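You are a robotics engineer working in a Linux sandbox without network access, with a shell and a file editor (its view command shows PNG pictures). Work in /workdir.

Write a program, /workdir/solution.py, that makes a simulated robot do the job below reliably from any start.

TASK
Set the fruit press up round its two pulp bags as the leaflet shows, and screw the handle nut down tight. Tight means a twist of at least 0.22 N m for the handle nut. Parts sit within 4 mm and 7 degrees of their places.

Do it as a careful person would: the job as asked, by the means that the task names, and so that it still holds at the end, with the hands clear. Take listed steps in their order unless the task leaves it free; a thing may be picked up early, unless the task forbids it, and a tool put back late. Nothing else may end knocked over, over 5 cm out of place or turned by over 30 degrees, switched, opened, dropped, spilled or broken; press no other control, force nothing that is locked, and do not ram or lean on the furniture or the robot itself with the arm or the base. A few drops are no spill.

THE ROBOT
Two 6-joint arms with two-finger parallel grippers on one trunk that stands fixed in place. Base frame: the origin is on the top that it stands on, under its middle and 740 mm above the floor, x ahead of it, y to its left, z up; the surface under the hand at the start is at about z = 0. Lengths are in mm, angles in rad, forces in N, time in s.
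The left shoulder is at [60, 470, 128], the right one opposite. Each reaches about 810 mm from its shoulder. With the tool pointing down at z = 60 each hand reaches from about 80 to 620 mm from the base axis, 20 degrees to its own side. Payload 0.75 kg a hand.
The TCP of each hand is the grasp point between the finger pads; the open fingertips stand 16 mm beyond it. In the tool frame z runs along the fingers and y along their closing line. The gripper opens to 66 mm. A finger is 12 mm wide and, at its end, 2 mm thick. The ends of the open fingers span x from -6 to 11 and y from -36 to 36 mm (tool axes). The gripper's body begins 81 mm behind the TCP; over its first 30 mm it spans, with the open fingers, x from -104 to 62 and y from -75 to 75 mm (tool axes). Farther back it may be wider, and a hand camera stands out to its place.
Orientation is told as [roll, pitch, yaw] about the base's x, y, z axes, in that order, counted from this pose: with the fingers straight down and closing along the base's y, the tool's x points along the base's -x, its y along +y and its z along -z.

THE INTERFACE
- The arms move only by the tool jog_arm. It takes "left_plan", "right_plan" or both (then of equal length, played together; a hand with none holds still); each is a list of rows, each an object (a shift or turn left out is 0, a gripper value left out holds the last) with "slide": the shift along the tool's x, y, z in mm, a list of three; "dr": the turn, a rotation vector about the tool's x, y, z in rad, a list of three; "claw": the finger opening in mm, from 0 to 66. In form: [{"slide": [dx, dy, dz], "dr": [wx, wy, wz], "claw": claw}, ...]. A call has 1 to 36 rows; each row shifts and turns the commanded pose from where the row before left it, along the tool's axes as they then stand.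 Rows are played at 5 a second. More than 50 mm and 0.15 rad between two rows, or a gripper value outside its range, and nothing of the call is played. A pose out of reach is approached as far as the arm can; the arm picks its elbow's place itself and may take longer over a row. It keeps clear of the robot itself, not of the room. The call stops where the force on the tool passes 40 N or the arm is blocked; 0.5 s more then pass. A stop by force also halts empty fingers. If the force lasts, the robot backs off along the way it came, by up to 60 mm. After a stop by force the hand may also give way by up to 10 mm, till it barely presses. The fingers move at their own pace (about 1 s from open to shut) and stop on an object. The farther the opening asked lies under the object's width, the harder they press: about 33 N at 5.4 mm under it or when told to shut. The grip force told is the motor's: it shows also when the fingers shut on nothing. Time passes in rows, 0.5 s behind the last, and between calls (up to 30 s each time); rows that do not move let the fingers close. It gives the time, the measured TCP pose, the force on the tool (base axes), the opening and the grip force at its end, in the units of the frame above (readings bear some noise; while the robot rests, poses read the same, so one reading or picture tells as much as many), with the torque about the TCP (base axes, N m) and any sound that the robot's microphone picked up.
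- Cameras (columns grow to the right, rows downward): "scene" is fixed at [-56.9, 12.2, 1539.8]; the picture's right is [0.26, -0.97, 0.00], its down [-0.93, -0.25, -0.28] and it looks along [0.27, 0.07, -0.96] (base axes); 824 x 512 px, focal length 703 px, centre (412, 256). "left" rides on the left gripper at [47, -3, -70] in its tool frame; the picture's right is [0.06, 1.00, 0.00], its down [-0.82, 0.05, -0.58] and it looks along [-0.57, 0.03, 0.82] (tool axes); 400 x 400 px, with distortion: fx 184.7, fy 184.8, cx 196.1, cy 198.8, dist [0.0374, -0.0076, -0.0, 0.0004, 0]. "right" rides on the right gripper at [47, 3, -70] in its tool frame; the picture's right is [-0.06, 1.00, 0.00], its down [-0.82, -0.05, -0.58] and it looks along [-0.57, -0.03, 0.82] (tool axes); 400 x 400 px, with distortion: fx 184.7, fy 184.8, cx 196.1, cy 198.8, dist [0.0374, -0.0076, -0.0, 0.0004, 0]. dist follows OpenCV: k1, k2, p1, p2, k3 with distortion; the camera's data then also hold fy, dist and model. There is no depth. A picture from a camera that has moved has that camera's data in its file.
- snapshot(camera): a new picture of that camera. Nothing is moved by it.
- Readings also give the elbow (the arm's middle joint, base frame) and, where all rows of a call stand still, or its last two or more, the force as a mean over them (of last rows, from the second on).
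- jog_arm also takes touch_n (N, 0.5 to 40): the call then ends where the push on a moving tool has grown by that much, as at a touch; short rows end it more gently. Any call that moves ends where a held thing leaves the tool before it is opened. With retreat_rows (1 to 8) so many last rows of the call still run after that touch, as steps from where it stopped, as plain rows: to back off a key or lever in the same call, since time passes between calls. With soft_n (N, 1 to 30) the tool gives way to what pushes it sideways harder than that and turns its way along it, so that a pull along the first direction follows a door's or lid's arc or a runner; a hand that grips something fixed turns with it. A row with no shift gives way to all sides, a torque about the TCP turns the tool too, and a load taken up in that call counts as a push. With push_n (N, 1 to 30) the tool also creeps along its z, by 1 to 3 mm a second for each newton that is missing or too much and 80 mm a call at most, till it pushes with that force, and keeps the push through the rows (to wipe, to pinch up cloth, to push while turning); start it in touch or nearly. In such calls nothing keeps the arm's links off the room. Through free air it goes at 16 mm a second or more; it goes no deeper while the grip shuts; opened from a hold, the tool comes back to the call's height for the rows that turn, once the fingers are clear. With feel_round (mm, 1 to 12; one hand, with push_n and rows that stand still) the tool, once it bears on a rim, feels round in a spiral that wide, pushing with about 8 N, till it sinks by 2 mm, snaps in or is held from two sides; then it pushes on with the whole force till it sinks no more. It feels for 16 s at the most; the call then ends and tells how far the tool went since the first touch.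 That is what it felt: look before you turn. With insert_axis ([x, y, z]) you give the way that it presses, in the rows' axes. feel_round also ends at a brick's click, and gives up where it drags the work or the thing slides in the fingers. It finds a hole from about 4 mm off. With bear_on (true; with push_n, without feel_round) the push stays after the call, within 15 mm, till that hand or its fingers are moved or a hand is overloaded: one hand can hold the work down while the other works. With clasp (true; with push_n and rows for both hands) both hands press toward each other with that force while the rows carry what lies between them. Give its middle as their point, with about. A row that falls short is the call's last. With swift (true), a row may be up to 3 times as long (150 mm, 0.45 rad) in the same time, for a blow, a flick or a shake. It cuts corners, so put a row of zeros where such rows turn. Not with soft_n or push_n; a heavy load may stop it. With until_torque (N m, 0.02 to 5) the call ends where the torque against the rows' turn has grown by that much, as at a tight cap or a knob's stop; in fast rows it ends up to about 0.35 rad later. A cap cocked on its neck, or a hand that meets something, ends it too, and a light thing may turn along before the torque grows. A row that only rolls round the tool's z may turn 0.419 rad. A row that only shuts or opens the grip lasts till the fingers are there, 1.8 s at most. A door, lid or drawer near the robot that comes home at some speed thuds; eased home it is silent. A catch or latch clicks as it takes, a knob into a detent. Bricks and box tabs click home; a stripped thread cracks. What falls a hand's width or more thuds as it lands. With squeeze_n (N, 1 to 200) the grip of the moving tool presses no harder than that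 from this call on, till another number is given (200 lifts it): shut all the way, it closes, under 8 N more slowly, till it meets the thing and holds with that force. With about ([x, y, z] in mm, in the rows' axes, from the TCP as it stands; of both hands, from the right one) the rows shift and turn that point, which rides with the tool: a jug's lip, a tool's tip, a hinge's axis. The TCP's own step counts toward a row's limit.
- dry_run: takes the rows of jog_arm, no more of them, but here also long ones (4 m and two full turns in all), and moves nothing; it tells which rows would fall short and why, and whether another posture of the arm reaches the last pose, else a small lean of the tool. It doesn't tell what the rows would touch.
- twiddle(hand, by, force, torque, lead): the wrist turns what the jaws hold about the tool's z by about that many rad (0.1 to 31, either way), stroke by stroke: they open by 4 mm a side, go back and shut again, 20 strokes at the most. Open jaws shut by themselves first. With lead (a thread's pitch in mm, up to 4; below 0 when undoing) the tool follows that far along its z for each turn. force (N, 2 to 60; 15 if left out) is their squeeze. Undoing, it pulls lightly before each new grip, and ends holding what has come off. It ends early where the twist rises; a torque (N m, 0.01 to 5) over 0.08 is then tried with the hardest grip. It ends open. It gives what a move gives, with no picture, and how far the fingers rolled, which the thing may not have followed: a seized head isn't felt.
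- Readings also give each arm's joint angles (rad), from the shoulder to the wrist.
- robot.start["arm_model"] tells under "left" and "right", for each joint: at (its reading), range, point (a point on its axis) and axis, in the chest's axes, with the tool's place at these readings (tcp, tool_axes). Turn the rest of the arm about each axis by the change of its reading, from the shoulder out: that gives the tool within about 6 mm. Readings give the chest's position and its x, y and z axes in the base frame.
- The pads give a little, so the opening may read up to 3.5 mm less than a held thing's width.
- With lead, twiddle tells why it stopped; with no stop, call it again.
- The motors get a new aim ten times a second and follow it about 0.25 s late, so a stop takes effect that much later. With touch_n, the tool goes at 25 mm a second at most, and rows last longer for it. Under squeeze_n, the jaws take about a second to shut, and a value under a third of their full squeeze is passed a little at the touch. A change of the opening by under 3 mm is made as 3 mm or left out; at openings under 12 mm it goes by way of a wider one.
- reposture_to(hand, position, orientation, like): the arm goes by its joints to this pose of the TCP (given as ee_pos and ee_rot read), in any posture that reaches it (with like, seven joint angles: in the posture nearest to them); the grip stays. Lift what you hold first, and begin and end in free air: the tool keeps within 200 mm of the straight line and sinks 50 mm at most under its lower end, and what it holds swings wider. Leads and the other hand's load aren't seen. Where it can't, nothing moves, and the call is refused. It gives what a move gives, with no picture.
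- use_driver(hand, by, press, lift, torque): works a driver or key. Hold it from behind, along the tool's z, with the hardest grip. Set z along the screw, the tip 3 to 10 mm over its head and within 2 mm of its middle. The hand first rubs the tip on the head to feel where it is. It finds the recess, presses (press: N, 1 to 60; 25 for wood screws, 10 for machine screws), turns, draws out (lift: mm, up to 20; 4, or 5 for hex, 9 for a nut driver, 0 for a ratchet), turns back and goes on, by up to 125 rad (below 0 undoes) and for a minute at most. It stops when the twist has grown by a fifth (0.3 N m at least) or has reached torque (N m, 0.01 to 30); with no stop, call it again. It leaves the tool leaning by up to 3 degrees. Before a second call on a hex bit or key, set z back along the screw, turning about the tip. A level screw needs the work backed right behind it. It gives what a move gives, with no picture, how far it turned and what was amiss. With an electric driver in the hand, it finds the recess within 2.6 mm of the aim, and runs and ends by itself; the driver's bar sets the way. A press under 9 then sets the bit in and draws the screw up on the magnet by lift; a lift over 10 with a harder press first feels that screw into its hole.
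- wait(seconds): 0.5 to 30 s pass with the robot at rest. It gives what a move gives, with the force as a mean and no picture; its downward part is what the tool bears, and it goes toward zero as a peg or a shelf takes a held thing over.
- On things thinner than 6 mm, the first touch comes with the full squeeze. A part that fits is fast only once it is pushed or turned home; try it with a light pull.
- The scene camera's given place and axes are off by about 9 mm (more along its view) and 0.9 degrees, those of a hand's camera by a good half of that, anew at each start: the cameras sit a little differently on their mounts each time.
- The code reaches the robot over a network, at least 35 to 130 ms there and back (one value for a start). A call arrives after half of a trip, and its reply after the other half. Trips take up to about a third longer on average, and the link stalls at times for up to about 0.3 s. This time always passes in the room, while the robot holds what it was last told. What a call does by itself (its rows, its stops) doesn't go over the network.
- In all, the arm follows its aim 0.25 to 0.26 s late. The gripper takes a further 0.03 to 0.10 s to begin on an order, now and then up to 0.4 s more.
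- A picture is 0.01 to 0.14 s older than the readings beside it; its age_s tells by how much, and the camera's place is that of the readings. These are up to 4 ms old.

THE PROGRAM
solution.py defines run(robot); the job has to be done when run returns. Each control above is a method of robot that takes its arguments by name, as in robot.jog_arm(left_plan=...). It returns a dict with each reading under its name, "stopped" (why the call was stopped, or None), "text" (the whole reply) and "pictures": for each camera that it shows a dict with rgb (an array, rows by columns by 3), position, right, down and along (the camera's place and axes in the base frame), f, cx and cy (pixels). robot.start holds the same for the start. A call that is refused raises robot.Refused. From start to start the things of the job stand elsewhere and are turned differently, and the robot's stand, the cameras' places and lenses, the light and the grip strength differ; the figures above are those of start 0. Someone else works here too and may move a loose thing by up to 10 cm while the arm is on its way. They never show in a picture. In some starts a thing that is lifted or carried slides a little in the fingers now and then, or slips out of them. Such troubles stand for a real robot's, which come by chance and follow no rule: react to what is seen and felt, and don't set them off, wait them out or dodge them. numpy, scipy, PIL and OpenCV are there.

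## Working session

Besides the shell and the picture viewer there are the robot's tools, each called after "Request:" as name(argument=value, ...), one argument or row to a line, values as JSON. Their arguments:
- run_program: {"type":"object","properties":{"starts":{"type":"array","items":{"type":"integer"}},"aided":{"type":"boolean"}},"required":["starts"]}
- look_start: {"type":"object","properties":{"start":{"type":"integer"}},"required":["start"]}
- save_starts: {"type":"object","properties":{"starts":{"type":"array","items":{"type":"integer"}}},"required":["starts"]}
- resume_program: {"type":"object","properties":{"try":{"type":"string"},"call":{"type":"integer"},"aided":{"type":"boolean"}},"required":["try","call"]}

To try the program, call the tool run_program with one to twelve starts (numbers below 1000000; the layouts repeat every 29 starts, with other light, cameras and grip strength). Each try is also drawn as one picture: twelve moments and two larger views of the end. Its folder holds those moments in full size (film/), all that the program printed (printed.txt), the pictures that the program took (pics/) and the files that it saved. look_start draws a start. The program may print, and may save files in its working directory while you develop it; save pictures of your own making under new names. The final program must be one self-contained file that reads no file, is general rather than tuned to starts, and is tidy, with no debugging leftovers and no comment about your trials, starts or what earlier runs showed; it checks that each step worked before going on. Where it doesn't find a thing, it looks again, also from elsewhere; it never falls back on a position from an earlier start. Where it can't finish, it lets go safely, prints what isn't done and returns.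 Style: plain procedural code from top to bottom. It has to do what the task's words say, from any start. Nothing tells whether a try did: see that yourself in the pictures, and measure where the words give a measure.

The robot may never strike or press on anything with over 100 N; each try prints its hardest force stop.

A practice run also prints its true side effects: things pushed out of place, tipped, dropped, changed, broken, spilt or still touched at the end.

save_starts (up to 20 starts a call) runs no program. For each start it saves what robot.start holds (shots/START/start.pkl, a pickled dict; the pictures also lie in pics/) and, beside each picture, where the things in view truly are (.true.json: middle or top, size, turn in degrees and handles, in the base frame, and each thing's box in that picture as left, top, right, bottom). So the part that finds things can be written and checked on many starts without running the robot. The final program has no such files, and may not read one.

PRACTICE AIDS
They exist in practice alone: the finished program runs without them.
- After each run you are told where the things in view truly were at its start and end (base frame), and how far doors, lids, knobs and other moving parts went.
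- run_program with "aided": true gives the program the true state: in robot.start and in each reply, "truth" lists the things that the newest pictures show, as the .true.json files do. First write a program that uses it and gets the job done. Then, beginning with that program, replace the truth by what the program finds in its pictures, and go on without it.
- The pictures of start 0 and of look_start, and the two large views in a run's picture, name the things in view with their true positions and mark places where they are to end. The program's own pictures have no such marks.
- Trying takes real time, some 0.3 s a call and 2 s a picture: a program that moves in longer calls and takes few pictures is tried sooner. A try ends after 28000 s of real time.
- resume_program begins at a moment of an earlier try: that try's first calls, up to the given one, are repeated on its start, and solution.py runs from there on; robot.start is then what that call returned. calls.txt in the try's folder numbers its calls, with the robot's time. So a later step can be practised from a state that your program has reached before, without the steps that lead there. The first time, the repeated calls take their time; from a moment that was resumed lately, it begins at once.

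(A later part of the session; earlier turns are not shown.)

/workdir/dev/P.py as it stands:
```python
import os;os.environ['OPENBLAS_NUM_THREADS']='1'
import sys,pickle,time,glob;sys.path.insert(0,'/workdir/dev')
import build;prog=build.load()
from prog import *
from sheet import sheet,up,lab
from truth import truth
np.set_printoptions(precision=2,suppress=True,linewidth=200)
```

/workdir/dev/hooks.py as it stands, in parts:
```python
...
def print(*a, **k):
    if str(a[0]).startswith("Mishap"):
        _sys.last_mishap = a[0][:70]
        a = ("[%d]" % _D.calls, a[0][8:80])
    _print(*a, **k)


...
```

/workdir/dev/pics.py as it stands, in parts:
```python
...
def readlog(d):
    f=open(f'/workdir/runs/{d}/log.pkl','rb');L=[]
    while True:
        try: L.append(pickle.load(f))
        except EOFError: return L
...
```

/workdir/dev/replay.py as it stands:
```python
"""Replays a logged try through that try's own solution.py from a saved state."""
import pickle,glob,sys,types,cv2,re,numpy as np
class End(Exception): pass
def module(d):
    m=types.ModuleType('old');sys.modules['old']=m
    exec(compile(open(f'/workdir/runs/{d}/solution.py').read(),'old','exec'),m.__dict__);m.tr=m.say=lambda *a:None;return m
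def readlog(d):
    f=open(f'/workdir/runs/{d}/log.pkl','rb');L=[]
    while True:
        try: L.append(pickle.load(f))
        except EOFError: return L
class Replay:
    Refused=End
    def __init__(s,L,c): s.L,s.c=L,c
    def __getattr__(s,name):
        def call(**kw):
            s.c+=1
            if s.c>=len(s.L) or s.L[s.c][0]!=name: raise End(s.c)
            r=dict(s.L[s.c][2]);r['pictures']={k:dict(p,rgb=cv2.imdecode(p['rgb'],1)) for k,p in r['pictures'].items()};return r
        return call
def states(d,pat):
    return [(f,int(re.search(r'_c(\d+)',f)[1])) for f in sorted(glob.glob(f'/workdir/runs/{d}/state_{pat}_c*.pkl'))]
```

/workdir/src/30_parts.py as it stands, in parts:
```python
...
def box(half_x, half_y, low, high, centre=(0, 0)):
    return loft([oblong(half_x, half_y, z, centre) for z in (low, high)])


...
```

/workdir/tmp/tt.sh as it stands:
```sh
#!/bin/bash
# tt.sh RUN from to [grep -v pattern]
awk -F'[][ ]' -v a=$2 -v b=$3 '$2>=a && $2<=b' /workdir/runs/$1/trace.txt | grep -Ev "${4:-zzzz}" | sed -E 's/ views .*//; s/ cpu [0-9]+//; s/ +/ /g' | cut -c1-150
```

```bash
cd /workdir; tmp/tt.sh 022_start68 470 640 | head -150
```

```text
[470 867] glide 6 err [ 2.1 -1.6 0.7] F [ 3.1 -3.1 0.9] Tz 0.00
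[471 868] glide 2 err [ 0.2 -0.8 0.6] F [ 3.6 -4.5 0.5] Tz 0.03
[471 868] settle 2 calls 1.2
[472 872] glide 88 err [ 0. -1. 2.4] F [ 2.5 -0.9 -0.7] Tz 0.00
[473 872] glide 2 err [-0.8 0.4 -0.2] F [ 1.5 -1.3 -1.2] Tz 0.01
[473 872] settle 1 calls 0.8
[475 872] fit (-0.1 0.2 -0.4 | 0.4 0.4 -0.1) sup 0.62 n 656
[476 874] glide 2 err [ 0.9 -1.6 0.5] F [ 1.1 -0.8 -0.4] Tz 0.00
[477 875] glide 1 err [ 0.8 0.6 -2.2] F [ 2.6 -3.7 -0.9] Tz 0.02
[478 876] glide 1 err [-0.9 -0.6 -1.3] F [ 1.9 -2.5 -1.7] Tz 0.01
[479 877] glide 1 err [-0.2 0.2 1. ] F [ 2.6 -3. -1. ] Tz 0.02
[479 877] settle 4 calls 0.5
[480 878] glide 9 err [ 1. -0.1 2.1] F [ 0.5 -0.1 -1. ] Tz 0.04
[481 879] glide 6 err [0.3 0.3 0.3] F [ 1.1 -0.1 -1.6] Tz 0.00
[481 879] lower True (0.7 0.2 -0.9 | -0.4 -0.3 0.1)
[482 880] fingers left 33.7 -> 33.9
[483 882] glide 55 err [ 0.8 -0.6 2.6] F [ 0.3 0. -2. ] Tz 0.03
[485 882] CHECK (0.5 -0.5 0.3 | -0.2 -0.0 -0.1) sup 0.51 n 583
[485 882] fill 0.84 1.1
[485 882] seated (0.5 -0.5 0.3 | -0.2 -0.0 -0.1)
[485 882] ==== MOVE 17 board right press usual tilt 30/30 w 10 from [ 389. -115. 20.] to [399. 80. 148.] lift [ 0. 0. 38.]
[485 882] route 38 pts mingap 43
[486 890] travel True left err 2.3
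[486 890] route 35 pts mingap 46
[488 899] travel True right err 1.8
[488 899] route 24 pts mingap 44
[489 903] travel True left err 3.5
[490 903] locate (1.2 0.3 -0.4 | -0.1 0.0 0.0) merit 0.89
[491 905] glide 48 err [-0.4 2.6 1.1] F [-0.4 0.1 0.9] Tz 0.04
[492 906] glide 22 err [ 0.3 -0.3 0.1] F [ 0.1 -0.3 2. ] Tz 0.06
[492 906] settle 0 calls 0.3
[493 907] fingers right 0 -> 9.0
[494 909] glide 38 err [-1.4 -0.7 -1.8] F [ 0.7 0.8 -1.7] Tz -0.02
[494 909] settle 0 calls 1.8
[494 909] route 28 pts mingap 16
[495 915] travel True right err 4.0
[497 915] fit (-2.7 -2.2 1.4 | 0.3 0.3 -0.9) sup 0.80 n 347
[498 917] glide 5 err [-1. 1.1 -1.5] F [1.9 5.7 0.8] Tz -0.03
[498 917] settle 1 calls 1.8
[499 918] glide 26 err [ 0.9 1.1 -1.2] F [-1.7 -1. 0. ] Tz -0.01
[500 919] glide 1 err [ 0.4 -1.1 -0.5] F [-1.6 -2.6 -2.7] Tz 0.05
[500 919] settle 1 calls 1.2
[502 919] fit (0.6 0.6 -0.4 | -0.1 -0.1 1.0) sup 0.83 n 319
[503 921] glide 2 err [ 0.1 -0.1 1.9] F [-1.3 -3.4 -1.8] Tz 0.06
[503 921] settle 1 calls 0.9
[504 922] glide 9 err [ 0.3 -0.1 1.5] F [0.7 0.3 1.1] Tz 0.02
[505 924] glide 8 err [-0.4 0.1 -1.8] F [-0.1 0.6 0.4] Tz -0.05
[506 925] glide 9 err [0. 1.6 5.5] F [-0.5 -0.1 4.6] Tz -0.07
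[507 926] glide 4 err [-0.3 2.1 0.6] F [2.3 3.2 4.6] Tz 0.02
[508 933] jiggle z 166.4
[509 934] glide 5 err [-0. 0.4 0.4] F [1.2 0.4 3.9] Tz -0.02
[509 934] lower True (0.4 -0.4 -0.6 | -0.6 0.3 -0.3)
[510 940] glide 12 err [ 1.1 -0.9 -2.9] F [-3.2 -4.5 -2.6] Tz 0.01
[511 942] glide 9 err [ 3. -0.3 5. ] F [3.4 5.6 3.2] Tz 0.01
[512 943] glide 4 err [ 0.9 -0.7 0.4] F [4.7 4.6 2.4] Tz -0.01
[513 944] glide 4 err [ 0.8 -1.1 -1. ] F [4. 4.2 2.5] Tz -0.02
[514 945] glide 4 err [ 1.1 -0.9 -0.3] F [4.3 4.2 2.1] Tz 0.01
[514 945] lower True (-3.0 1.7 -1.5 | 0.6 -0.2 -0.6)
[515 946] fingers right 20.8 -> 20.7
[516 948] glide 55 err [-0.8 0.2 -1.3] F [3.4 4.9 1. ] Tz -0.04
[518 948] CHECK (0.7 3.3 0.4 | -0.7 1.1 2.3) sup 0.38 n 161
[518 948] fill 0.91 1.3
[518 948] seated (0.7 3.3 0.4 | -0.7 1.1 2.3)
[518 948] ==== MOVE 18 board right table usual tilt 0/0 w 10 from [ 372. -394. 20.] to [130. 100. 0.] lift [ 0. 0. 38.]
[518 948] route 38 pts mingap 50
[519 954] travel True right err 4.6
[519 954] route 33 pts mingap 32
[520 961] travel True left err 4.3
[521 961] locate (1.0 -0.2 0.4 | 0.1 0.1 -0.1) merit 0.88
[522 962] glide 48 err [-0.3 0. 1. ] F [-0.1 0.2 1.4] Tz -0.02
[523 964] glide 23 err [-0.1 0.1 -0.3] F [0.5 0. 1.2] Tz -0.03
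[523 964] settle 0 calls 0.2
[524 965] fingers right 0 -> 9.0
[525 967] glide 38 err [-1.3 -1.4 -1.5] F [ 0.4 -0.2 -2.5] Tz 0.00
[525 967] settle 0 calls 1.9
[525 967] route 59 pts mingap 18
[526 973] travel True right err 1.9
[528 973] fit (0.5 0.2 2.3 | -0.1 -0.2 0.3) sup 0.89 n 411
[528 973] settle 0 calls 3.5
[529 975] glide 21 err [-0.8 0.1 -1. ] F [-0.1 1.2 0.8] Tz 0.02
[529 975] settle 0 calls 1.1
[531 975] fit (-0.1 0.0 -0.1 | -0.3 0.5 -0.1) sup 0.86 n 465
[532 976] glide 1 err [-0.6 -0.2 -0.3] F [-0.2 5.6 -0.7] Tz -0.02
[533 977] glide 1 err [-0.4 -0.1 0.4] F [ 0.6 6.6 -0.4] Tz 0.00
[533 977] settle 2 calls 0.8
[534 979] glide 9 err [1.1 0.5 1.6] F [-0.2 1.3 1.2] Tz -0.04
[535 980] glide 7 err [ 0.8 -0.4 0.6] F [ 0.5 -0.1 0.2] Tz -0.03
[536 981] glide 7 err [ 0.6 -0.6 -1.5] F [1. 1.3 0.4] Tz 0.01
[537 982] glide 7 err [0.3 0.5 2. ] F [0.9 0.6 4.2] Tz 0.01
[538 983] glide 2 err [0.7 0.2 1.7] F [-0.1 -0.5 9.2] Tz 0.00
[538 983] lower True (1.2 -0.1 0.5 | 0.2 -0.3 0.0)
[539 985] fingers right 20.8 -> 21.0
[540 987] glide 55 err [-0.8 0.7 -3. ] F [ 0. 1.1 -2.3] Tz 0.00
[541 987] locate (0.5 -0.3 -1.2 | -0.0 0.2 0.1) merit 0.87
[541 987] ==== MOVE 19 board left press usual tilt 40/40 w 10 from [131. 100. 19.] to [458. 79. 148.] lift [ 0. 0. 38.]
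[541 987] route 65 pts mingap 23
[542 993] travel True right err 3.2
[542 993] route 65 pts mingap 45
[543 1001] travel True left err 3.9
[543 1001] route 51 pts mingap 44
[544 1007] travel True right err 2.8
[545 1007] locate (0.4 0.2 2.0 | -0.4 -0.2 0.1) merit 0.75
[546 1009] glide 50 err [1.9 0. 0.8] F [-0.2 0.8 -0.8] Tz 0.08
[547 1010] glide 22 err [-0.7 -0.1 -1.8] F [0. 1.8 1.6] Tz 0.04
[547 1010] settle 0 calls 1.0
[548 1011] fingers left 0 -> 9.0
[549 1013] glide 38 err [ 0.5 1.2 -2.1] F [ 0.1 -0.7 -3.2] Tz -0.09
[549 1013] settle 0 calls 1.5
[549 1013] route 84 pts mingap 15
[550 1022] travel True left err 1.7
[552 1022] fit (2.0 -1.0 1.7 | 0.3 1.5 0.5) sup 0.72 n 421
[553 1024] glide 3 err [ 0.6 -0.8 -1. ] F [ 5.4 -3.6 1.5] Tz -0.05
[553 1024] settle 1 calls 1.4
[554 1026] glide 27 err [1. 1.4 0.2] F [ 4.4 -2.1 -0.4] Tz -0.01
[555 1027] glide 1 err [0.7 0.9 0.4] F [ 4.9 -1.8 0.3] Tz -0.05
[555 1027] settle 1 calls 1.6
[557 1027] fit (0.2 -0.1 -0.5 | -0.0 -0.5 -0.1) sup 0.66 n 348
[558 1028] glide 1 err [ 1.1 -0.5 0.7] F [-1.4 1.5 -0.8] Tz -0.04
[559 1029] glide 1 err [ 0.7 -0.3 0.3] F [-1.6 1.5 -2.1] Tz 0.07
[559 1029] settle 2 calls 1.1
[560 1031] glide 9 err [ 0.6 -0.4 2.8] F [ 3.2 -1.6 2.7] Tz 0.01
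[561 1032] glide 6 err [0.4 0.3 5. ] F [ 3.4 -1.9 5.1] Tz 0.02
[562 1038] jiggle z 179.7
[563 1039] glide 5 err [ 2.1 -0.2 4.9] F [-0.1 1.6 10.5] Tz -0.08
[564 1045] jiggle z 177.1
[564 1045] lower False (-3.6 -0.1 14.4 | -0.5 -0.9 0.3)
[565 1046] glide 13 err [-0.9 2.1 -8. ] F [-2. 1.3 -2.1] Tz 0.08
[566 1048] glide 7 err [-0.9 0.7 -1.1] F [ 0.7 0. -2.7] Tz 0.07
[567 1048] glide 2 err [ 1.4 -0.5 1.9] F [ 1.6 0.7 -1.6] Tz -0.05
[567 1048] settle 2 calls 1.6
[569 1048] fit (-0.3 -2.9 4.8 | -7.7 -5.1 -3.8) sup 0.69 n 373
[570 1052] glide 3 err [ 0.6 -0.2 -0.1] F [-2.4 3.1 -2.7] Tz 0.12
[570 1052] settle 1 calls 1.4
[572 1052] fit (0.1 -0.3 0.2 | -0.1 -0.2 -0.2) sup 0.67 n 355
[573 1053] glide 1 err [ 1. -0.3 -1. ] F [-2.6 3.6 -2.1] Tz 0.06
[574 1054] glide 1 err [ 0.5 0.1 -0.4] F [-2.5 1.9 -3.6] Tz 0.12
[574 1054] settle 2 calls 0.9
[575 1056] glide 9 err [0.3 0.2 0.7] F [ 7.2 -4.1 1.2] Tz 0.08
[576 1057] glide 8 err [ 0.3 -0.1 7.9] F [ 5.2 -2.4 5.3] Tz 0.02
[577 1063] jiggle z 178.4
[578 1070] jiggle z 177.4
[579 1070] glide 4 err [ 1.5 -1.1 4. ] F [ 2.8 0.8 12.1] Tz -0.08
[579 1070] lower False (-3.8 -0.7 14.8 | -0.6 -0.8 -0.6)
[580 1072] glide 13 err [-0.5 1.8 -9.2] F [-2.6 2.8 -2.9] Tz 0.05
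[581 1073] glide 8 err [-0.5 0.1 -0.5] F [-2. 3.9 -2.9] Tz 0.05
[581 1073] settle 1 calls 1.1
[583 1073] fit (0.6 -1.9 4.3 | -7.0 -5.3 -1.7) sup 0.66 n 361
[584 1077] glide 3 err [ 0.6 -0.7 0.3] F [-4.4 3.5 -2.4] Tz 0.02
[584 1077] settle 1 calls 1.5
[586 1077] fit (0.1 0.1 -0.3 | 0.3 0.8 -0.1) sup 0.69 n 357
```

```bash
cd /workdir; cat tmp/b1.py; cat tmp/c7.py; ls runs/022_start68 | head -60
```

```text
import sys;sys.path.insert(0,'dev')
from replay import *
m=module('020_start30');globals().update({k:v for k,v in vars(m).items() if k[0]!='_' and k not in('print','End','states')})
for s in sys.argv[1:]:
  d='020_start'+s;L=readlog(d);T=open(f'runs/{d}/trace.txt').read().split('\n')
  for f,c in states(d,'??_board'):
    w=load_state(f,Replay(L,c));mv=m.plan_move(w)
    if not mv or mv.goal!='press': continue
    V=[];ftp=m.fit_to_press
    def f2(w,v,*a): ftp(w,v,*a);V[:]=v
    def low(w,arm,seat):
        b=arm.load;now=b.pose;b.pose=tool_pose(V[0].arm,V[0].joints)@arm.grip;was=b.pose
        marks=press_parts(w)
        for t in marks:
            if t.kind=='stave': t.doubt=spread(.5,.5,.3,.6,1.5,1)
            if t.kind=='hoop': t.doubt=spread(1,1,.3,.3,.3,1)
        for sp in ((4,2.5),(2,2)): adjust(V,[b]+marks,w.things,sp,V[0])
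        b.pose=now@inv(was)@b.pose
        P=inv(seat@shift(-29.5));o=[];sk=apply(b.pose,b.shape.skin)
        for t in marks:
            if t.kind=='stave':
                a=round(heading(P@t.pose)/DEG/45)*45
                if abs(a)<=90:
                    top=apply(inv(w.tray)@t.pose,np.array([[-6.5,0,120.]]))[0]
                    loc=apply(inv(t.pose),sk*(1,1,0)+(0,0,w.tray[Z,3]+127));loc=loc[abs(loc[:,1])<21]
                    o.append((a,'%d:r%.1f g%.1f'%(a,norm(top[:2]),-6.5-loc[:,0].max())))
        k=[i for i,l in enumerate(T) if l.startswith('[%d '%(w.robot.c+1))][0];res=[]
        for l in T[k:]:
            if 'jiggle' in l: res.append(l.split()[-1])
            if 'lower' in l: res.append(l.split()[3]);break
        e=pose_step(P@b.pose@shift(-29.5));g=inv(seat)@arm.tool
        print(s,w.robot.c,'err',e[:2].round(1),'peg %+.0f close %.0f'%(g[1,3],np.degrees(np.arctan2(g[1,1],g[0,1]))%180),*[x for _,x in sorted(o)],'=>',*res,flush=True);raise End
    m.fit_to_press,lw,m.lower=f2,m.lower,low
    try: m.carry_out(w,mv)
    except (End,RuntimeError): pass
    m.fit_to_press,m.lower=ftp,lw
import sys;sys.path.insert(0,'dev')
from replay import *
from surv import draw
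import P
d,pat,calls=sys.argv[1],sys.argv[2],list(map(int,sys.argv[3:]))
m=module(d);L=readlog(d);ims=[]
f,c=[x for x in states(d,pat) if x[1]<calls[0]][-1]
w=m.load_state(f,Replay(L,c));mv=m.plan_move(w)
ftp=m.fit_to_press
def f2(w,v,t,*a):
    ftp(w,v,t,*a)
    if w.robot.c in calls:
        row=[]
        for x in v:
            print(w.robot.c,x.arm.name,'white',x.white,len(x.table),'arm',x.arm.white,'sup %.2f'%x.support,'thing %.2f'%t.support)
            lk=m.likeness([t.shape.colour],x.rgb.astype(np.float32),x.white)[0]
            row+=[draw(x,w.things,2,(80,0,320,240)),cv2.resize(cv2.cvtColor((lk*255).astype(np.uint8),cv2.COLOR_GRAY2RGB)[0:240,80:320],None,fx=2,fy=2)]
        ims.append(np.hstack(row))
        if w.robot.c==calls[-1]: raise End
m.fit_to_press=f2
try: m.carry_out(w,mv)
except (End,RuntimeError) as e: print(repr(e))
cv2.imwrite('tmp/a.png',np.vstack(ims)[...,::-1])
calls.txt
film
film.png
log.pkl
pics
printed.txt
solution.py
state_01_floor_c53.pkl
state_02_floor_c87.pkl
state_03_bag_c115.pkl
state_04_bag_c143.pkl
state_05_bag_c171.pkl
state_06_stave_c197.pkl
state_07_stave_c219.pkl
state_08_stave_c242.pkl
state_09_stave_c264.pkl
state_10_stave_c294.pkl
state_11_stave_c319.pkl
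state_12_stave_c347.pkl
state_13_stave_c375.pkl
state_14_stave_c402.pkl
state_15_stave_c426.pkl
state_16_hoop_c458.pkl
state_17_board_c485.pkl
state_18_board_c518.pkl
state_19_board_c541.pkl
state_20_board_c690.pkl
state_21_board_c854.pkl
state_22_board_c861.pkl
state_23_board_c956.pkl
state_24_board_c979.pkl
state_25_board_c1033.pkl
state_26_board_c1076.pkl
state_27_board_c1198.pkl
state_28_board_c1351.pkl
state_close_c1016.pkl
state_close_c1059.pkl
state_close_c1181.pkl
state_close_c1317.pkl
state_close_c1334.pkl
state_close_c674.pkl
state_close_c821.pkl
state_close_c837.pkl
state_close_c940.pkl
state_close_c998.pkl
state_rec_c1041.pkl
state_rec_c1144.pkl
state_rec_c1273.pkl
state_rec_c1302.pkl
state_rec_c53.pkl
state_rec_c625.pkl
state_rec_c656.pkl
state_rec_c801.pkl
state_rec_c906.pkl
state_rec_c982.pkl
trace.txt
```

```bash
cd /workdir; python dev/pics.py 022_start68 1.5 2 517 518 556 557; cat dev/pics.py | head -30
```

```text
import sys,pickle,cv2,numpy as np
def readlog(d):
    f=open(f'/workdir/runs/{d}/log.pkl','rb');L=[]
    while True:
        try: L.append(pickle.load(f))
        except EOFError: return L
def sheet(d,calls,f=1,cols=4,out='/workdir/tmp/a.png',box=None):
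    L=readlog(d);ims=[]
    for c in calls:
        n,kw,r=L[c]
        if n!='snapshot': continue
        im=cv2.imdecode(r['pictures'][kw['camera']]['rgb'],1)[...,::-1].copy()
        if box: im=im[box[1]:box[3],box[0]:box[2]]
        im=cv2.resize(im,None,fx=f,fy=f,interpolation=cv2.INTER_CUBIC if f>=1 else cv2.INTER_AREA)
        ims.append(cv2.putText(im,f'{c} {kw["camera"]}',(5,15),0,.5,(0,255,255)))
    while len(ims)%cols: ims.append(ims[0]*0)
    cv2.imwrite(out,np.vstack([np.hstack(ims[i:i+cols]) for i in range(0,len(ims),cols)]))
if __name__=='__main__':
    calls=[]
    for a in sys.argv[4:]:
        calls+=list(range(int(a.split('-')[0]),int(a.split('-')[1])+1)) if '-' in a else [int(a)]
    sheet(sys.argv[1],calls,float(sys.argv[2]),int(sys.argv[3]))
```

View /workdir/tmp/a.png

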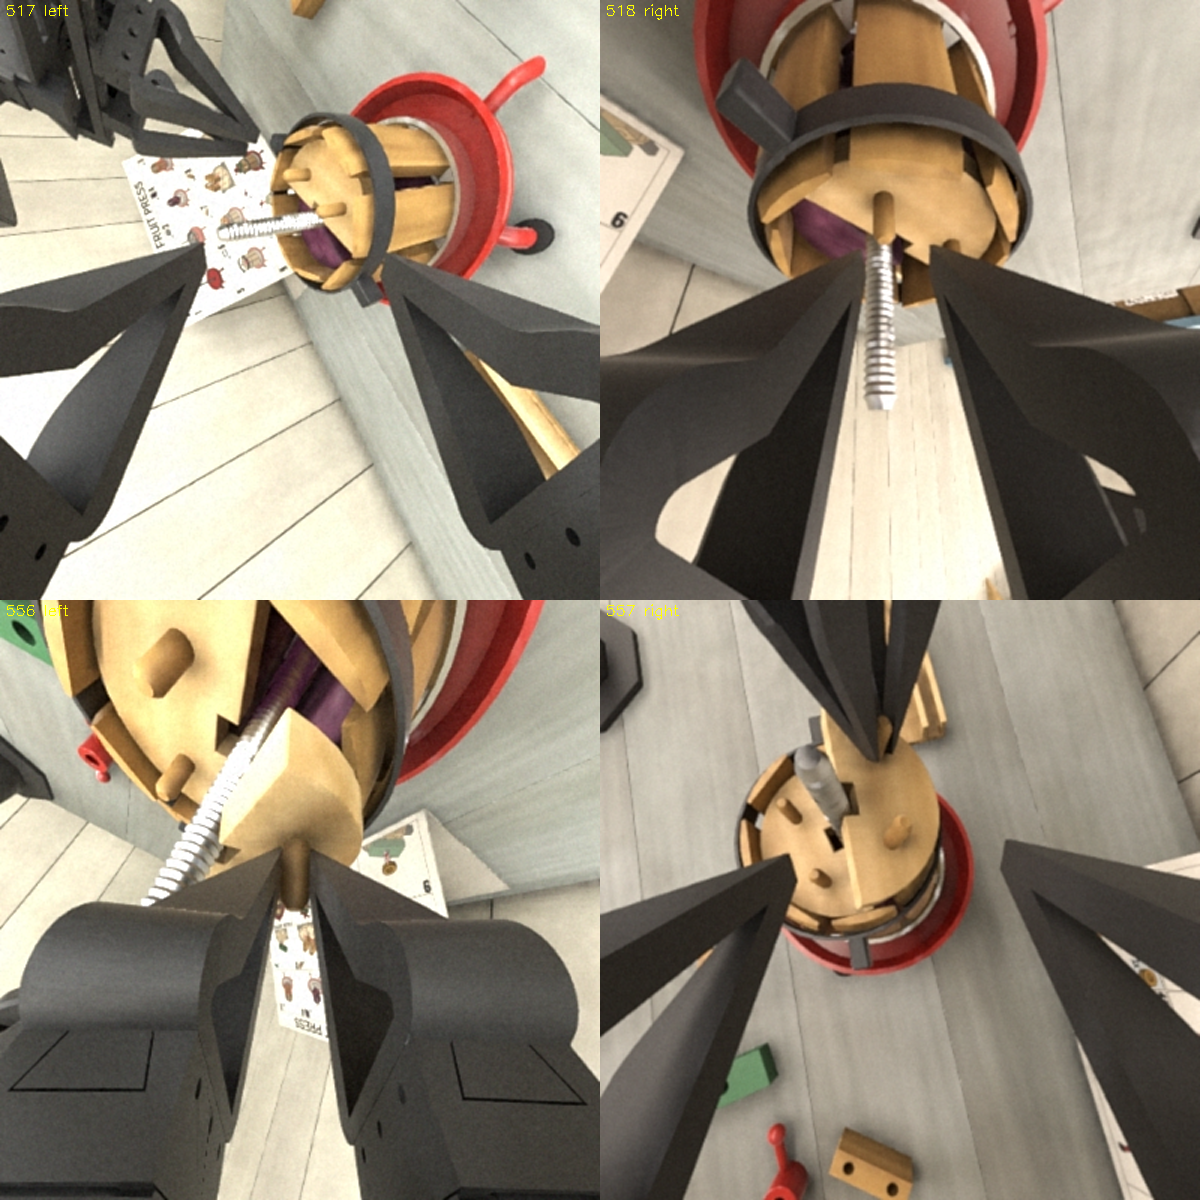

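```bash
cd /workdir; python - <<'E'
import sys;sys.path.insert(0,'dev')
from pics import *
L=readlog('022_start68')
def im(c,box,f):
    n,kw,r=L[c];a=cv2.imdecode(r['pictures'][kw['camera']]['rgb'],1)[...,::-1].copy()
    a=cv2.resize(a[box[1]:box[3],box[0]:box[2]],(600,600),interpolation=cv2.INTER_CUBIC)
    return cv2.putText(a,str(c),(5,15),0,.5,(0,255,255))
print([ (c,L[c][1]['camera']) for c in range(480,560) if L[c][0]=='snapshot'])
cv2.imwrite('tmp/a.png',np.vstack([np.hstack([im(484,(100,20,320,240),3),im(485,(80,0,320,240),3)]),np.hstack([im(517,(160,60,310,210),3),im(552,(70,60,270,260),3)])]))
E
```

```text
[(484, 'left'), (485, 'right'), (490, 'right'), (496, 'right'), (497, 'left'), (501, 'right'), (502, 'left'), (517, 'left'), (518, 'right'), (521, 'right'), (527, 'right'), (528, 'left'), (530, 'right'), (531, 'left'), (541, 'right'), (545, 'left'), (551, 'left'), (552, 'right'), (556, 'left'), (557, 'right')]
```

View /workdir/tmp/a.png

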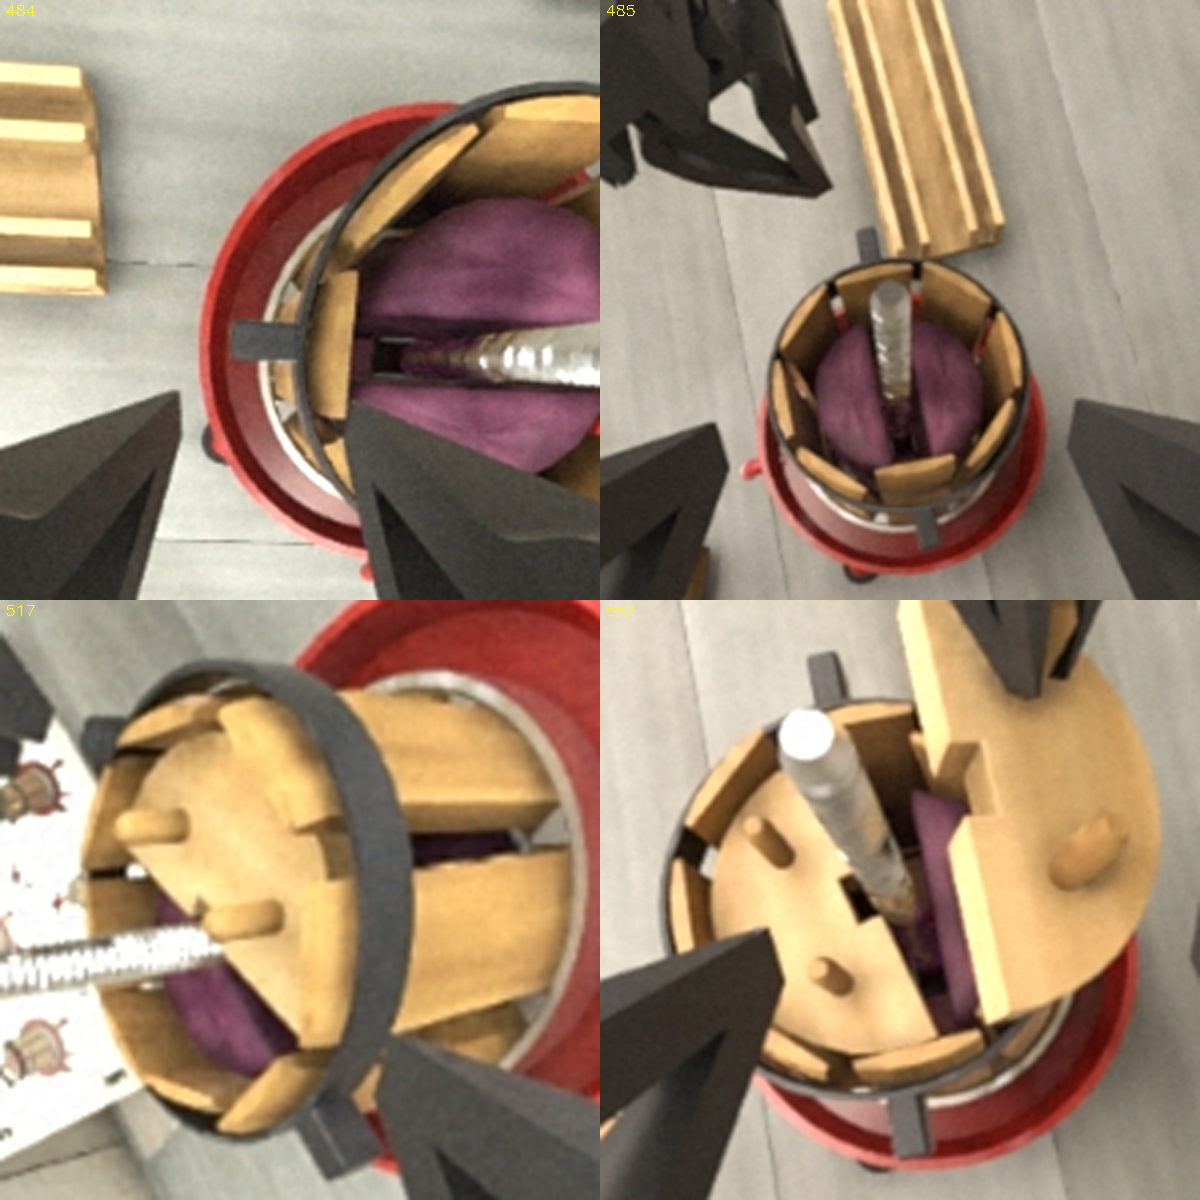

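```bash
cd /workdir; cat dev/replay.py; cat src/40_vision.py
```

```text
"""Replays a logged try through that try's own solution.py from a saved state."""
import pickle,glob,sys,types,cv2,re,numpy as np
class End(Exception): pass
def module(d):
    m=types.ModuleType('old');sys.modules['old']=m
    exec(compile(open(f'/workdir/runs/{d}/solution.py').read(),'old','exec'),m.__dict__);m.tr=m.say=lambda *a:None;return m
def readlog(d):
    f=open(f'/workdir/runs/{d}/log.pkl','rb');L=[]
    while True:
        try: L.append(pickle.load(f))
        except EOFError: return L
class Replay:
    Refused=End
    def __init__(s,L,c): s.L,s.c=L,c
    def __getattr__(s,name):
        def call(**kw):
            s.c+=1
            if s.c>=len(s.L) or s.L[s.c][0]!=name: raise End(s.c)
            r=dict(s.L[s.c][2]);r['pictures']={k:dict(p,rgb=cv2.imdecode(p['rgb'],1)) for k,p in r['pictures'].items()};return r
        return call
def states(d,pat):
    return [(f,int(re.search(r'_c(\d+)',f)[1])) for f in sorted(glob.glob(f'/workdir/runs/{d}/state_{pat}_c*.pkl'))]
# ---------------------------------------------------------------- pictures

# Hue (degrees), hue tolerance and the least and most saturation, in log(R/G), log(B/G).
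TINTS = {"red": (-5, 22, 0.25, 9), "purple": (42, 26, 0.25, 9), "green": (-150, 45, 0.15, 9),
         "wood": (-60, 20, 0.2, 0.9), "brass": (-77, 13, 0.6, 9)}
JOINT_DOUBT = np.array([0.9, 0.45, 0.35, 2.5, 2, 2.5]) * DEG
MOUNT_DOUBT = spread(0.4, 0.4, 0.4, 0.2, 0.2, 0.2)
STAND_DOUBT = spread(5.5, 2.5, 0.4, 0.3, 0.3, 0.1)
ARM_PLAY = spread(0.7, 0.7, 0.7, 0.15, 0.15, 0.15)


def ramp(value, width):
    return np.clip(0.5 + value / width, 0, 1)


def likeness(colours, rgb, white):
    """How well pixels match each named colour, from 0 to 1; white is the bare table's colour."""
    level = (rgb + 6) / (white + 6)
    red, blue = np.log(level[..., 0] / level[..., 1]), np.log(level[..., 2] / level[..., 1])
    hue, strength = np.arctan2(blue, red), np.hypot(red, blue)
    plain = ramp(0.3 - strength, 0.2)
    matches = []
    for colour in colours:
        if colour in TINTS:
            middle, tolerance, least, most = TINTS[colour]
            match = (ramp(tolerance - abs(wrap(hue - middle * DEG)) / DEG, 12)
                     * ramp(strength - least, least * 0.7) * ramp(most - strength, 0.4))
        elif colour == "dark":
            match = plain * ramp(0.62 - level[..., 1], 0.25)
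        elif colour == "pale":
            match = plain * ramp(level[..., 1] - 1.1, 0.2)
        else:
            match = plain
        if colour == "wood":
            glaring = ramp(rgb[..., 0] - 242, 12) * ramp(-blue - 0.1, 0.1) * ramp(0.3 - red, 0.1)
            match = np.maximum(match, glaring)
        if colour == "brass":
            match = np.maximum(match, ramp(rgb[..., :2].min(-1) - 222, 30) * ramp(-blue, 0.1))
        matches.append(match)
    return matches


def camera_pose(picture):
    pose = shift(*picture["position"])
    axes = np.array([picture["right"], picture["down"], picture["along"]]).T
    pose[:3, :3] = Rotation.from_matrix(axes).as_matrix()
    return pose


def project(lens, points):
    """Pixels of points given in the camera's frame."""
    depth = np.maximum(points[..., Z], 1)
    x, y = points[..., X] / depth, points[..., Y] / depth
    square = np.minimum(x * x + y * y, 3)
    gain = 1 + square * (lens.k1 + square * lens.k2)
    return np.stack([x * gain * lens.fx + lens.cx, y * gain * lens.fy + lens.cy], -1)


def sample(image, pixels):
    pixels = pixels.astype(np.float32)
    return cv2.remap(image, pixels[..., 0], pixels[..., 1], cv2.INTER_LINEAR,
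                     borderMode=cv2.BORDER_REPLICATE)


def in_sight(view, points):
    """Pixels of points in the camera's frame, and which are in the picture, clear of the robot."""
    pixels = project(view.lens, points)
    height, width = view.near.shape
    inside = ((pixels[..., 0] > 3) & (pixels[..., 0] < width - 4)
              & (pixels[..., 1] > 3) & (pixels[..., 1] < height - 4) & (points[..., Z] > 8))
    index = np.where(inside[..., None], pixels + 0.5, 0).astype(int)
    return pixels, inside & (points[..., Z] < view.near[index[..., 1], index[..., 0]])


def robot_depth(w, view, size):
    """For each pixel, the depth from which the robot itself is in the way."""
    near = np.full(size, 5000, np.int16)
    pieces = [(piece, arm is view.arm) for arm in w.arms for piece in
              arm_pieces(arm, arm.joints, arm.opening)[len(HAND_BOXES) * (arm is view.arm):]]
    seen = [(apply(inv(view.pose), piece), own) for piece, own in pieces]
    for points, own in sorted(seen, key=lambda item: -item[0][:, Z].min()):
        chords = np.linspace(points[:, None], points[None], 7).reshape(-1, 3)
        chords = chords[chords[:, Z] > 3]
        if len(chords):
            hull = cv2.convexHull(np.clip(project(view.lens, chords), -2000, 2000).astype(np.int32))
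            depth = int(chords[:, Z].min())
            cv2.fillConvexPoly(near, hull, depth)
            cv2.polylines(near, [hull], True, depth, 5 if own else 3)
    return near


def make_view(w, arm, picture):
    joints = solve_joints(arm.told, camera_pose(picture) @ inv(arm.told.mount))
    view = Record(arm=arm, lens=arm.lens, joints=joints, pose=tool_pose(arm, joints) @ arm.mount,
                  rgb=cv2.GaussianBlur(np.asarray(picture["rgb"], np.uint8), (0, 0), 0.6))
    view.near = robot_depth(w, view, view.rgb.shape[:2])
    spots = apply(inv(view.pose), corners(np.arange(20, 700, 10), np.arange(-520, 520, 10), [0]))
    pixels, clear = in_sight(view, spots)
    clear &= sample(depth_of(view, w.things), pixels[None])[0] >= NOTHING
    view.table = view.rgb[tuple(pixels[clear].astype(int).T[::-1])].astype(np.float32)
    view.white = table_colour(view)
    return view


def bare_colour(pixels, white, tolerance):
    """The median of those pixels that are of white's tint, or white itself if there are too few."""
    bare = pixels[np.ptp(np.log((pixels + 6) / (white + 6)), axis=1) < tolerance]
    return np.median(bare, 0) if len(bare) > 100 else white


def table_colour(view):
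    """The colour of the bare table in this picture; a camera's tint stays, but its exposure changes."""
    white = view.arm.white
    return white * bare_colour(view.table, white, 0.12)[1] / white[1]


def balance_white(w, views):
    for arm in w.arms:
        table = np.vstack([view.table for view in views if view.arm is arm])
        arm.white = np.median(table, 0)
        for tolerance in (0.3, 0.2):
            arm.white = bare_colour(table, arm.white, tolerance)
    for view in views:
        view.white = table_colour(view)


def mount_from_fingers(arm, rgb, opening):
    """Where the camera truly sits on the hand, from the outline of the fingers in its picture."""
    sides = [((9.07, 1.44, 15.77), (17.26, 19.04, -25), 1, np.linspace(0.06, 0.8, 14)),
             ((-0.96, 0.04, 15.77), (-15.49, 4.02, -25), -1, np.linspace(0.06, 0.8, 14)),
             ((9.07, 0.04, 15.77), (-0.96, 0.04, 15.77), -1, np.linspace(0.25, 0.75, 4))]
    points, runs = [], []
    for finger in (1, -1):
        for start, end, sense, shares in sides:
            start, end = (np.array([start, end]) + (0, opening / 2, 0)) * (1, finger, 1)
            points += [start + share * (end - start) for share in shares]
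            runs += [sense * finger * unit(end - start)] * len(shares)
    points, ahead = (apply(inv(arm.told.mount), np.add(points, k * np.array(runs))) for k in (0, 1))
    across = unit(project(arm.lens, ahead) - project(arm.lens, points))[:, ::-1] * (-1, 1)
    bright = cv2.GaussianBlur(np.asarray(rgb, np.float32).max(2), (0, 0), 0.8)
    offset = np.zeros(3)
    for pitch, count, gap, ceiling in ((1.2, 13, 2, 110), (0.4, 4, 1, 255), (0.1, 4, 1, 255)):
        trials = offset + pitch * corners(*[range(-count, count + 1)] * 3)
        pixels = project(arm.lens, points - trials[:, None])
        image = np.minimum(bright, ceiling)
        contrast = sample(image, pixels - gap * across) - sample(image, pixels + gap * across)
        offset = trials[contrast.mean(1).argmax()]
    return arm.told.mount @ shift(*offset)


# ---------------------------------------------------------------- fitting shapes to pictures

def covered(points, triangles):
    """Which points lie behind one of the triangles, all in the camera's frame."""
    a, b, c = triangles.astype(np.float32).swapaxes(0, 1)
    normal = np.cross(b - a, c - a)
    height = (normal * a).sum(1)
    a, b, c, normal, height = (part[height < 0] for part in (a, b, c, normal, height))
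    points = (points - 0.8 * unit(points)).astype(np.float32)
    hit = points @ normal.T < height
    for u, v in ((a, b), (b, c), (c, a)):
        hit &= points @ np.cross(u, v).T <= 0
    return hit.any(1)


def hidden(view, points, scene):
    """Which points, in the camera's frame, lie behind a thing of the scene."""
    behind = np.zeros(len(points), bool)
    rays, to_camera = unit(points), inv(view.pose)
    for thing in scene:
        seen = to_camera @ thing.pose
        middle = apply(seen, thing.shape.middle)[0]
        close = ~behind & (middle @ middle - (rays @ middle) ** 2 < thing.shape.radius ** 2)
        if close.any():
            behind[close] = covered(points[close], apply(seen, thing.shape.triangles))
    return behind


def edge_points(view, thing, scene):
    """Points on the thing's edges that the view should show, in the thing's own frame."""
    seen = inv(view.pose) @ thing.pose
    start, end, one, other = thing.shape.edges.swapaxes(0, 1)
    toward = inv(seen)[:3, 3] - start
    front, also = (toward * one).sum(1) > 0, (toward * other).sum(1) > 0
    chosen = np.flatnonzero((front != also) | (thing.shape.sharp & front & also))
    a, b = (project(view.lens, apply(seen, ends[chosen])) for ends in (start, end))
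    lengths = np.minimum(norm(a - b, axis=1), 400) / 3
    marks = np.arange(0.5, lengths.sum())
    slot = np.searchsorted(np.cumsum(lengths), marks)
    edge = chosen[slot]
    run = (end - start)[edge]
    points = end[edge] - run * ((np.cumsum(lengths)[slot] - marks) / lengths[slot])[:, None]
    outward = (np.cross(run, toward[edge]) * (one + other)[edge]).sum(1)
    run = unit(run) * np.where(outward < 0, -1, 1)[:, None]
    clear = in_sight(view, apply(seen, points))[1]
    clear[clear] = ~hidden(view, apply(seen, points[clear]), scene)
    points, run, edge = points[clear], run[clear], edge[clear]
    rays = unit(apply(seen, points))
    beside = 2000 * (rays + 0.012 * unit(np.cross(rays, run @ seen[:3, :3].T)))
    alike = [item for item in scene if item.shape.colour == thing.shape.colour]
    stark = (front != also)[edge] & ~hidden(view, beside, alike) & (thing.shape.colour != "grey")
    return Record(view=view, thing=thing, points=points, runs=run, stark=stark,
                  drawn=thing.shape.drawn[edge])


def find_edges(pair, span):
    """Looks for edges up to span pixels to either side of where the pair's points should be."""
    view, seen = pair.view, inv(pair.view.pose) @ pair.thing.pose
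    points = apply(seen, pair.points)
    pixels = project(view.lens, points)
    along = unit(project(view.lens, apply(seen, pair.points + 0.05 * pair.runs)) - pixels)
    across = along[:, ::-1] * (-1, 1)
    pitch = 1.0 if span > 4 else 0.5
    offsets = np.arange(-span - 3, span + 3.01, pitch)
    line = pixels[:, None] + offsets[:, None] * across[:, None]
    profile = sum(sample(view.rgb, line + k * along[:, None]) / np.float32(3) for k in (-1.2, 0, 1.2))
    match = likeness([pair.thing.shape.colour], profile, view.white)[0]
    far, close = int(2 / pitch), int(1 / pitch)
    slope = norm(profile[:, 2:] - profile[:, :-2], axis=2) / (3.46 * pitch)
    index = np.arange(far + close, len(offsets) - far - close)
    before, peak, after = slope[:, index - 2], slope[:, index - 1], slope[:, index]
    inner, outer = match[:, index - far], match[:, index + far]
    fitting = np.where(pair.stark[:, None], inner * (1 - 0.8 * outer), 0.6 * inner * (1 + outer) / 2)
    fitting = np.where(pair.drawn[:, None], 0.6 * np.maximum(inner, outer), fitting)
    worth = (peak > before) * (peak >= after) * ramp(peak - 5, 7) * (0.04 + 0.96 * fitting)
    place = offsets[index] + pitch * (before - after) / np.minimum(
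        2 * (before + after) - 4 * peak, -1e-6)
    best = np.argsort(-worth, 1)[:, :5]
    pair.offsets, pair.worth = (np.take_along_axis(part, best, 1) for part in (place, worth))
    gradient = np.stack([((project(view.lens, points + 0.01 * axis) - pixels) * across).sum(1)
                         for axis in np.eye(3)], 1) @ view.pose[:3, :3].T * 100
    pair.rates = np.c_[gradient, np.cross(apply(view.pose, points), gradient)]
    pair.noise = np.hypot(0.45, 0.3 * norm(gradient, axis=1))


def calibration_twists(view):
    """How one standard error in each joint, the camera's mount and the arm's stand moves a view."""
    arm = view.arm
    return np.c_[joint_twists(arm, view.joints) * JOINT_DOUBT,
                 twists(view.pose @ inv(arm.mount)) @ MOUNT_DOUBT, twists(arm.stand) @ STAND_DOUBT]


def adjust(views, things, scene, spans, carrier=None, free_views=True, calibrate=False):
    """Moves views and things, each within its doubt, till their edges lie on the pictures' edges.

    A held thing moves with the carrier's view. Each thing is told its support: the share of its
    edge points that found an edge. Returns the unknowns, in standard errors, by their owners.
    """
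    causes = {id(view): {id(view): twists(view.pose @ inv(view.arm.mount)) @ ARM_PLAY}
              if free_views else {} for view in views}
    if calibrate:
        for view in views:
            causes[id(view)][view.arm.name] = calibration_twists(view)
    for thing in things:
        causes[id(thing)] = {id(thing): twists(thing.pose) @ thing.doubt}
        if thing.held:
            causes[id(thing)].update(causes[id(carrier)])
    widths = {key: block.shape[1] for cause in causes.values() for key, block in cause.items()}
    slots = {key: slice(end - widths[key], end)
             for key, end in zip(widths, np.cumsum(list(widths.values())))}
    size = sum(widths.values())
    basis = {owner: np.zeros((6, size)) for owner in causes}
    for owner, cause in causes.items():
        for key, block in cause.items():
            basis[owner][:, slots[key]] = block
    origins = [(item, item.pose) for item in views + things]
    pairs = [edge_points(view, thing, scene) for view in views for thing in things]
    pairs = [pair for pair in pairs if len(pair.points) >= 6]
    unknowns, earlier = np.zeros(size), np.zeros(size)
    if calibrate:
        for view in views:
            earlier[slots[view.arm.name]] = view.arm.errors
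    for span in spans:
        for pair in pairs:
            find_edges(pair, span)
        before = unknowns
        for blur in np.geomspace(span / 2, max(span / 5, 0.5), 4):
            information, pull = np.eye(size), -unknowns - earlier
            for pair in pairs:
                lever = basis[id(pair.thing)] - basis[id(pair.view)]
                used = np.flatnonzero(lever.any(0))
                miss = pair.offsets - (pair.rates @ (lever @ (unknowns - before)))[:, None]
                votes = pair.worth * np.exp(-0.5 * (miss / np.maximum(blur, pair.noise)[:, None]) ** 2)
                total = votes.sum(1)
                weight = min(1, 80 / len(total)) / (total + 0.3) / np.maximum(blur, pair.noise) ** 2
                stiffness = pair.rates.T @ (pair.rates * (weight * total)[:, None])
                information[np.ix_(used, used)] += lever[:, used].T @ stiffness @ lever[:, used]
                pull += lever.T @ (pair.rates.T @ (weight * (votes * miss).sum(1)))
                pair.support = np.minimum(votes.max(1) / 0.5, 1)
            unknowns = unknowns + np.linalg.solve(information, pull)
        for item, origin in origins:
            item.pose = origin @ step_pose(np.linalg.solve(twists(origin), basis[id(item)] @ unknowns))
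    for item, _ in origins:
        support = np.concatenate([[0]] + [pair.support for pair in pairs
                                          if item is pair.thing or item is pair.view])
        item.support, item.points_seen = support.mean(), len(support) - 1
    return Record(unknowns=unknowns, slots=slots, covariance=inv(information), pairs=pairs)
```

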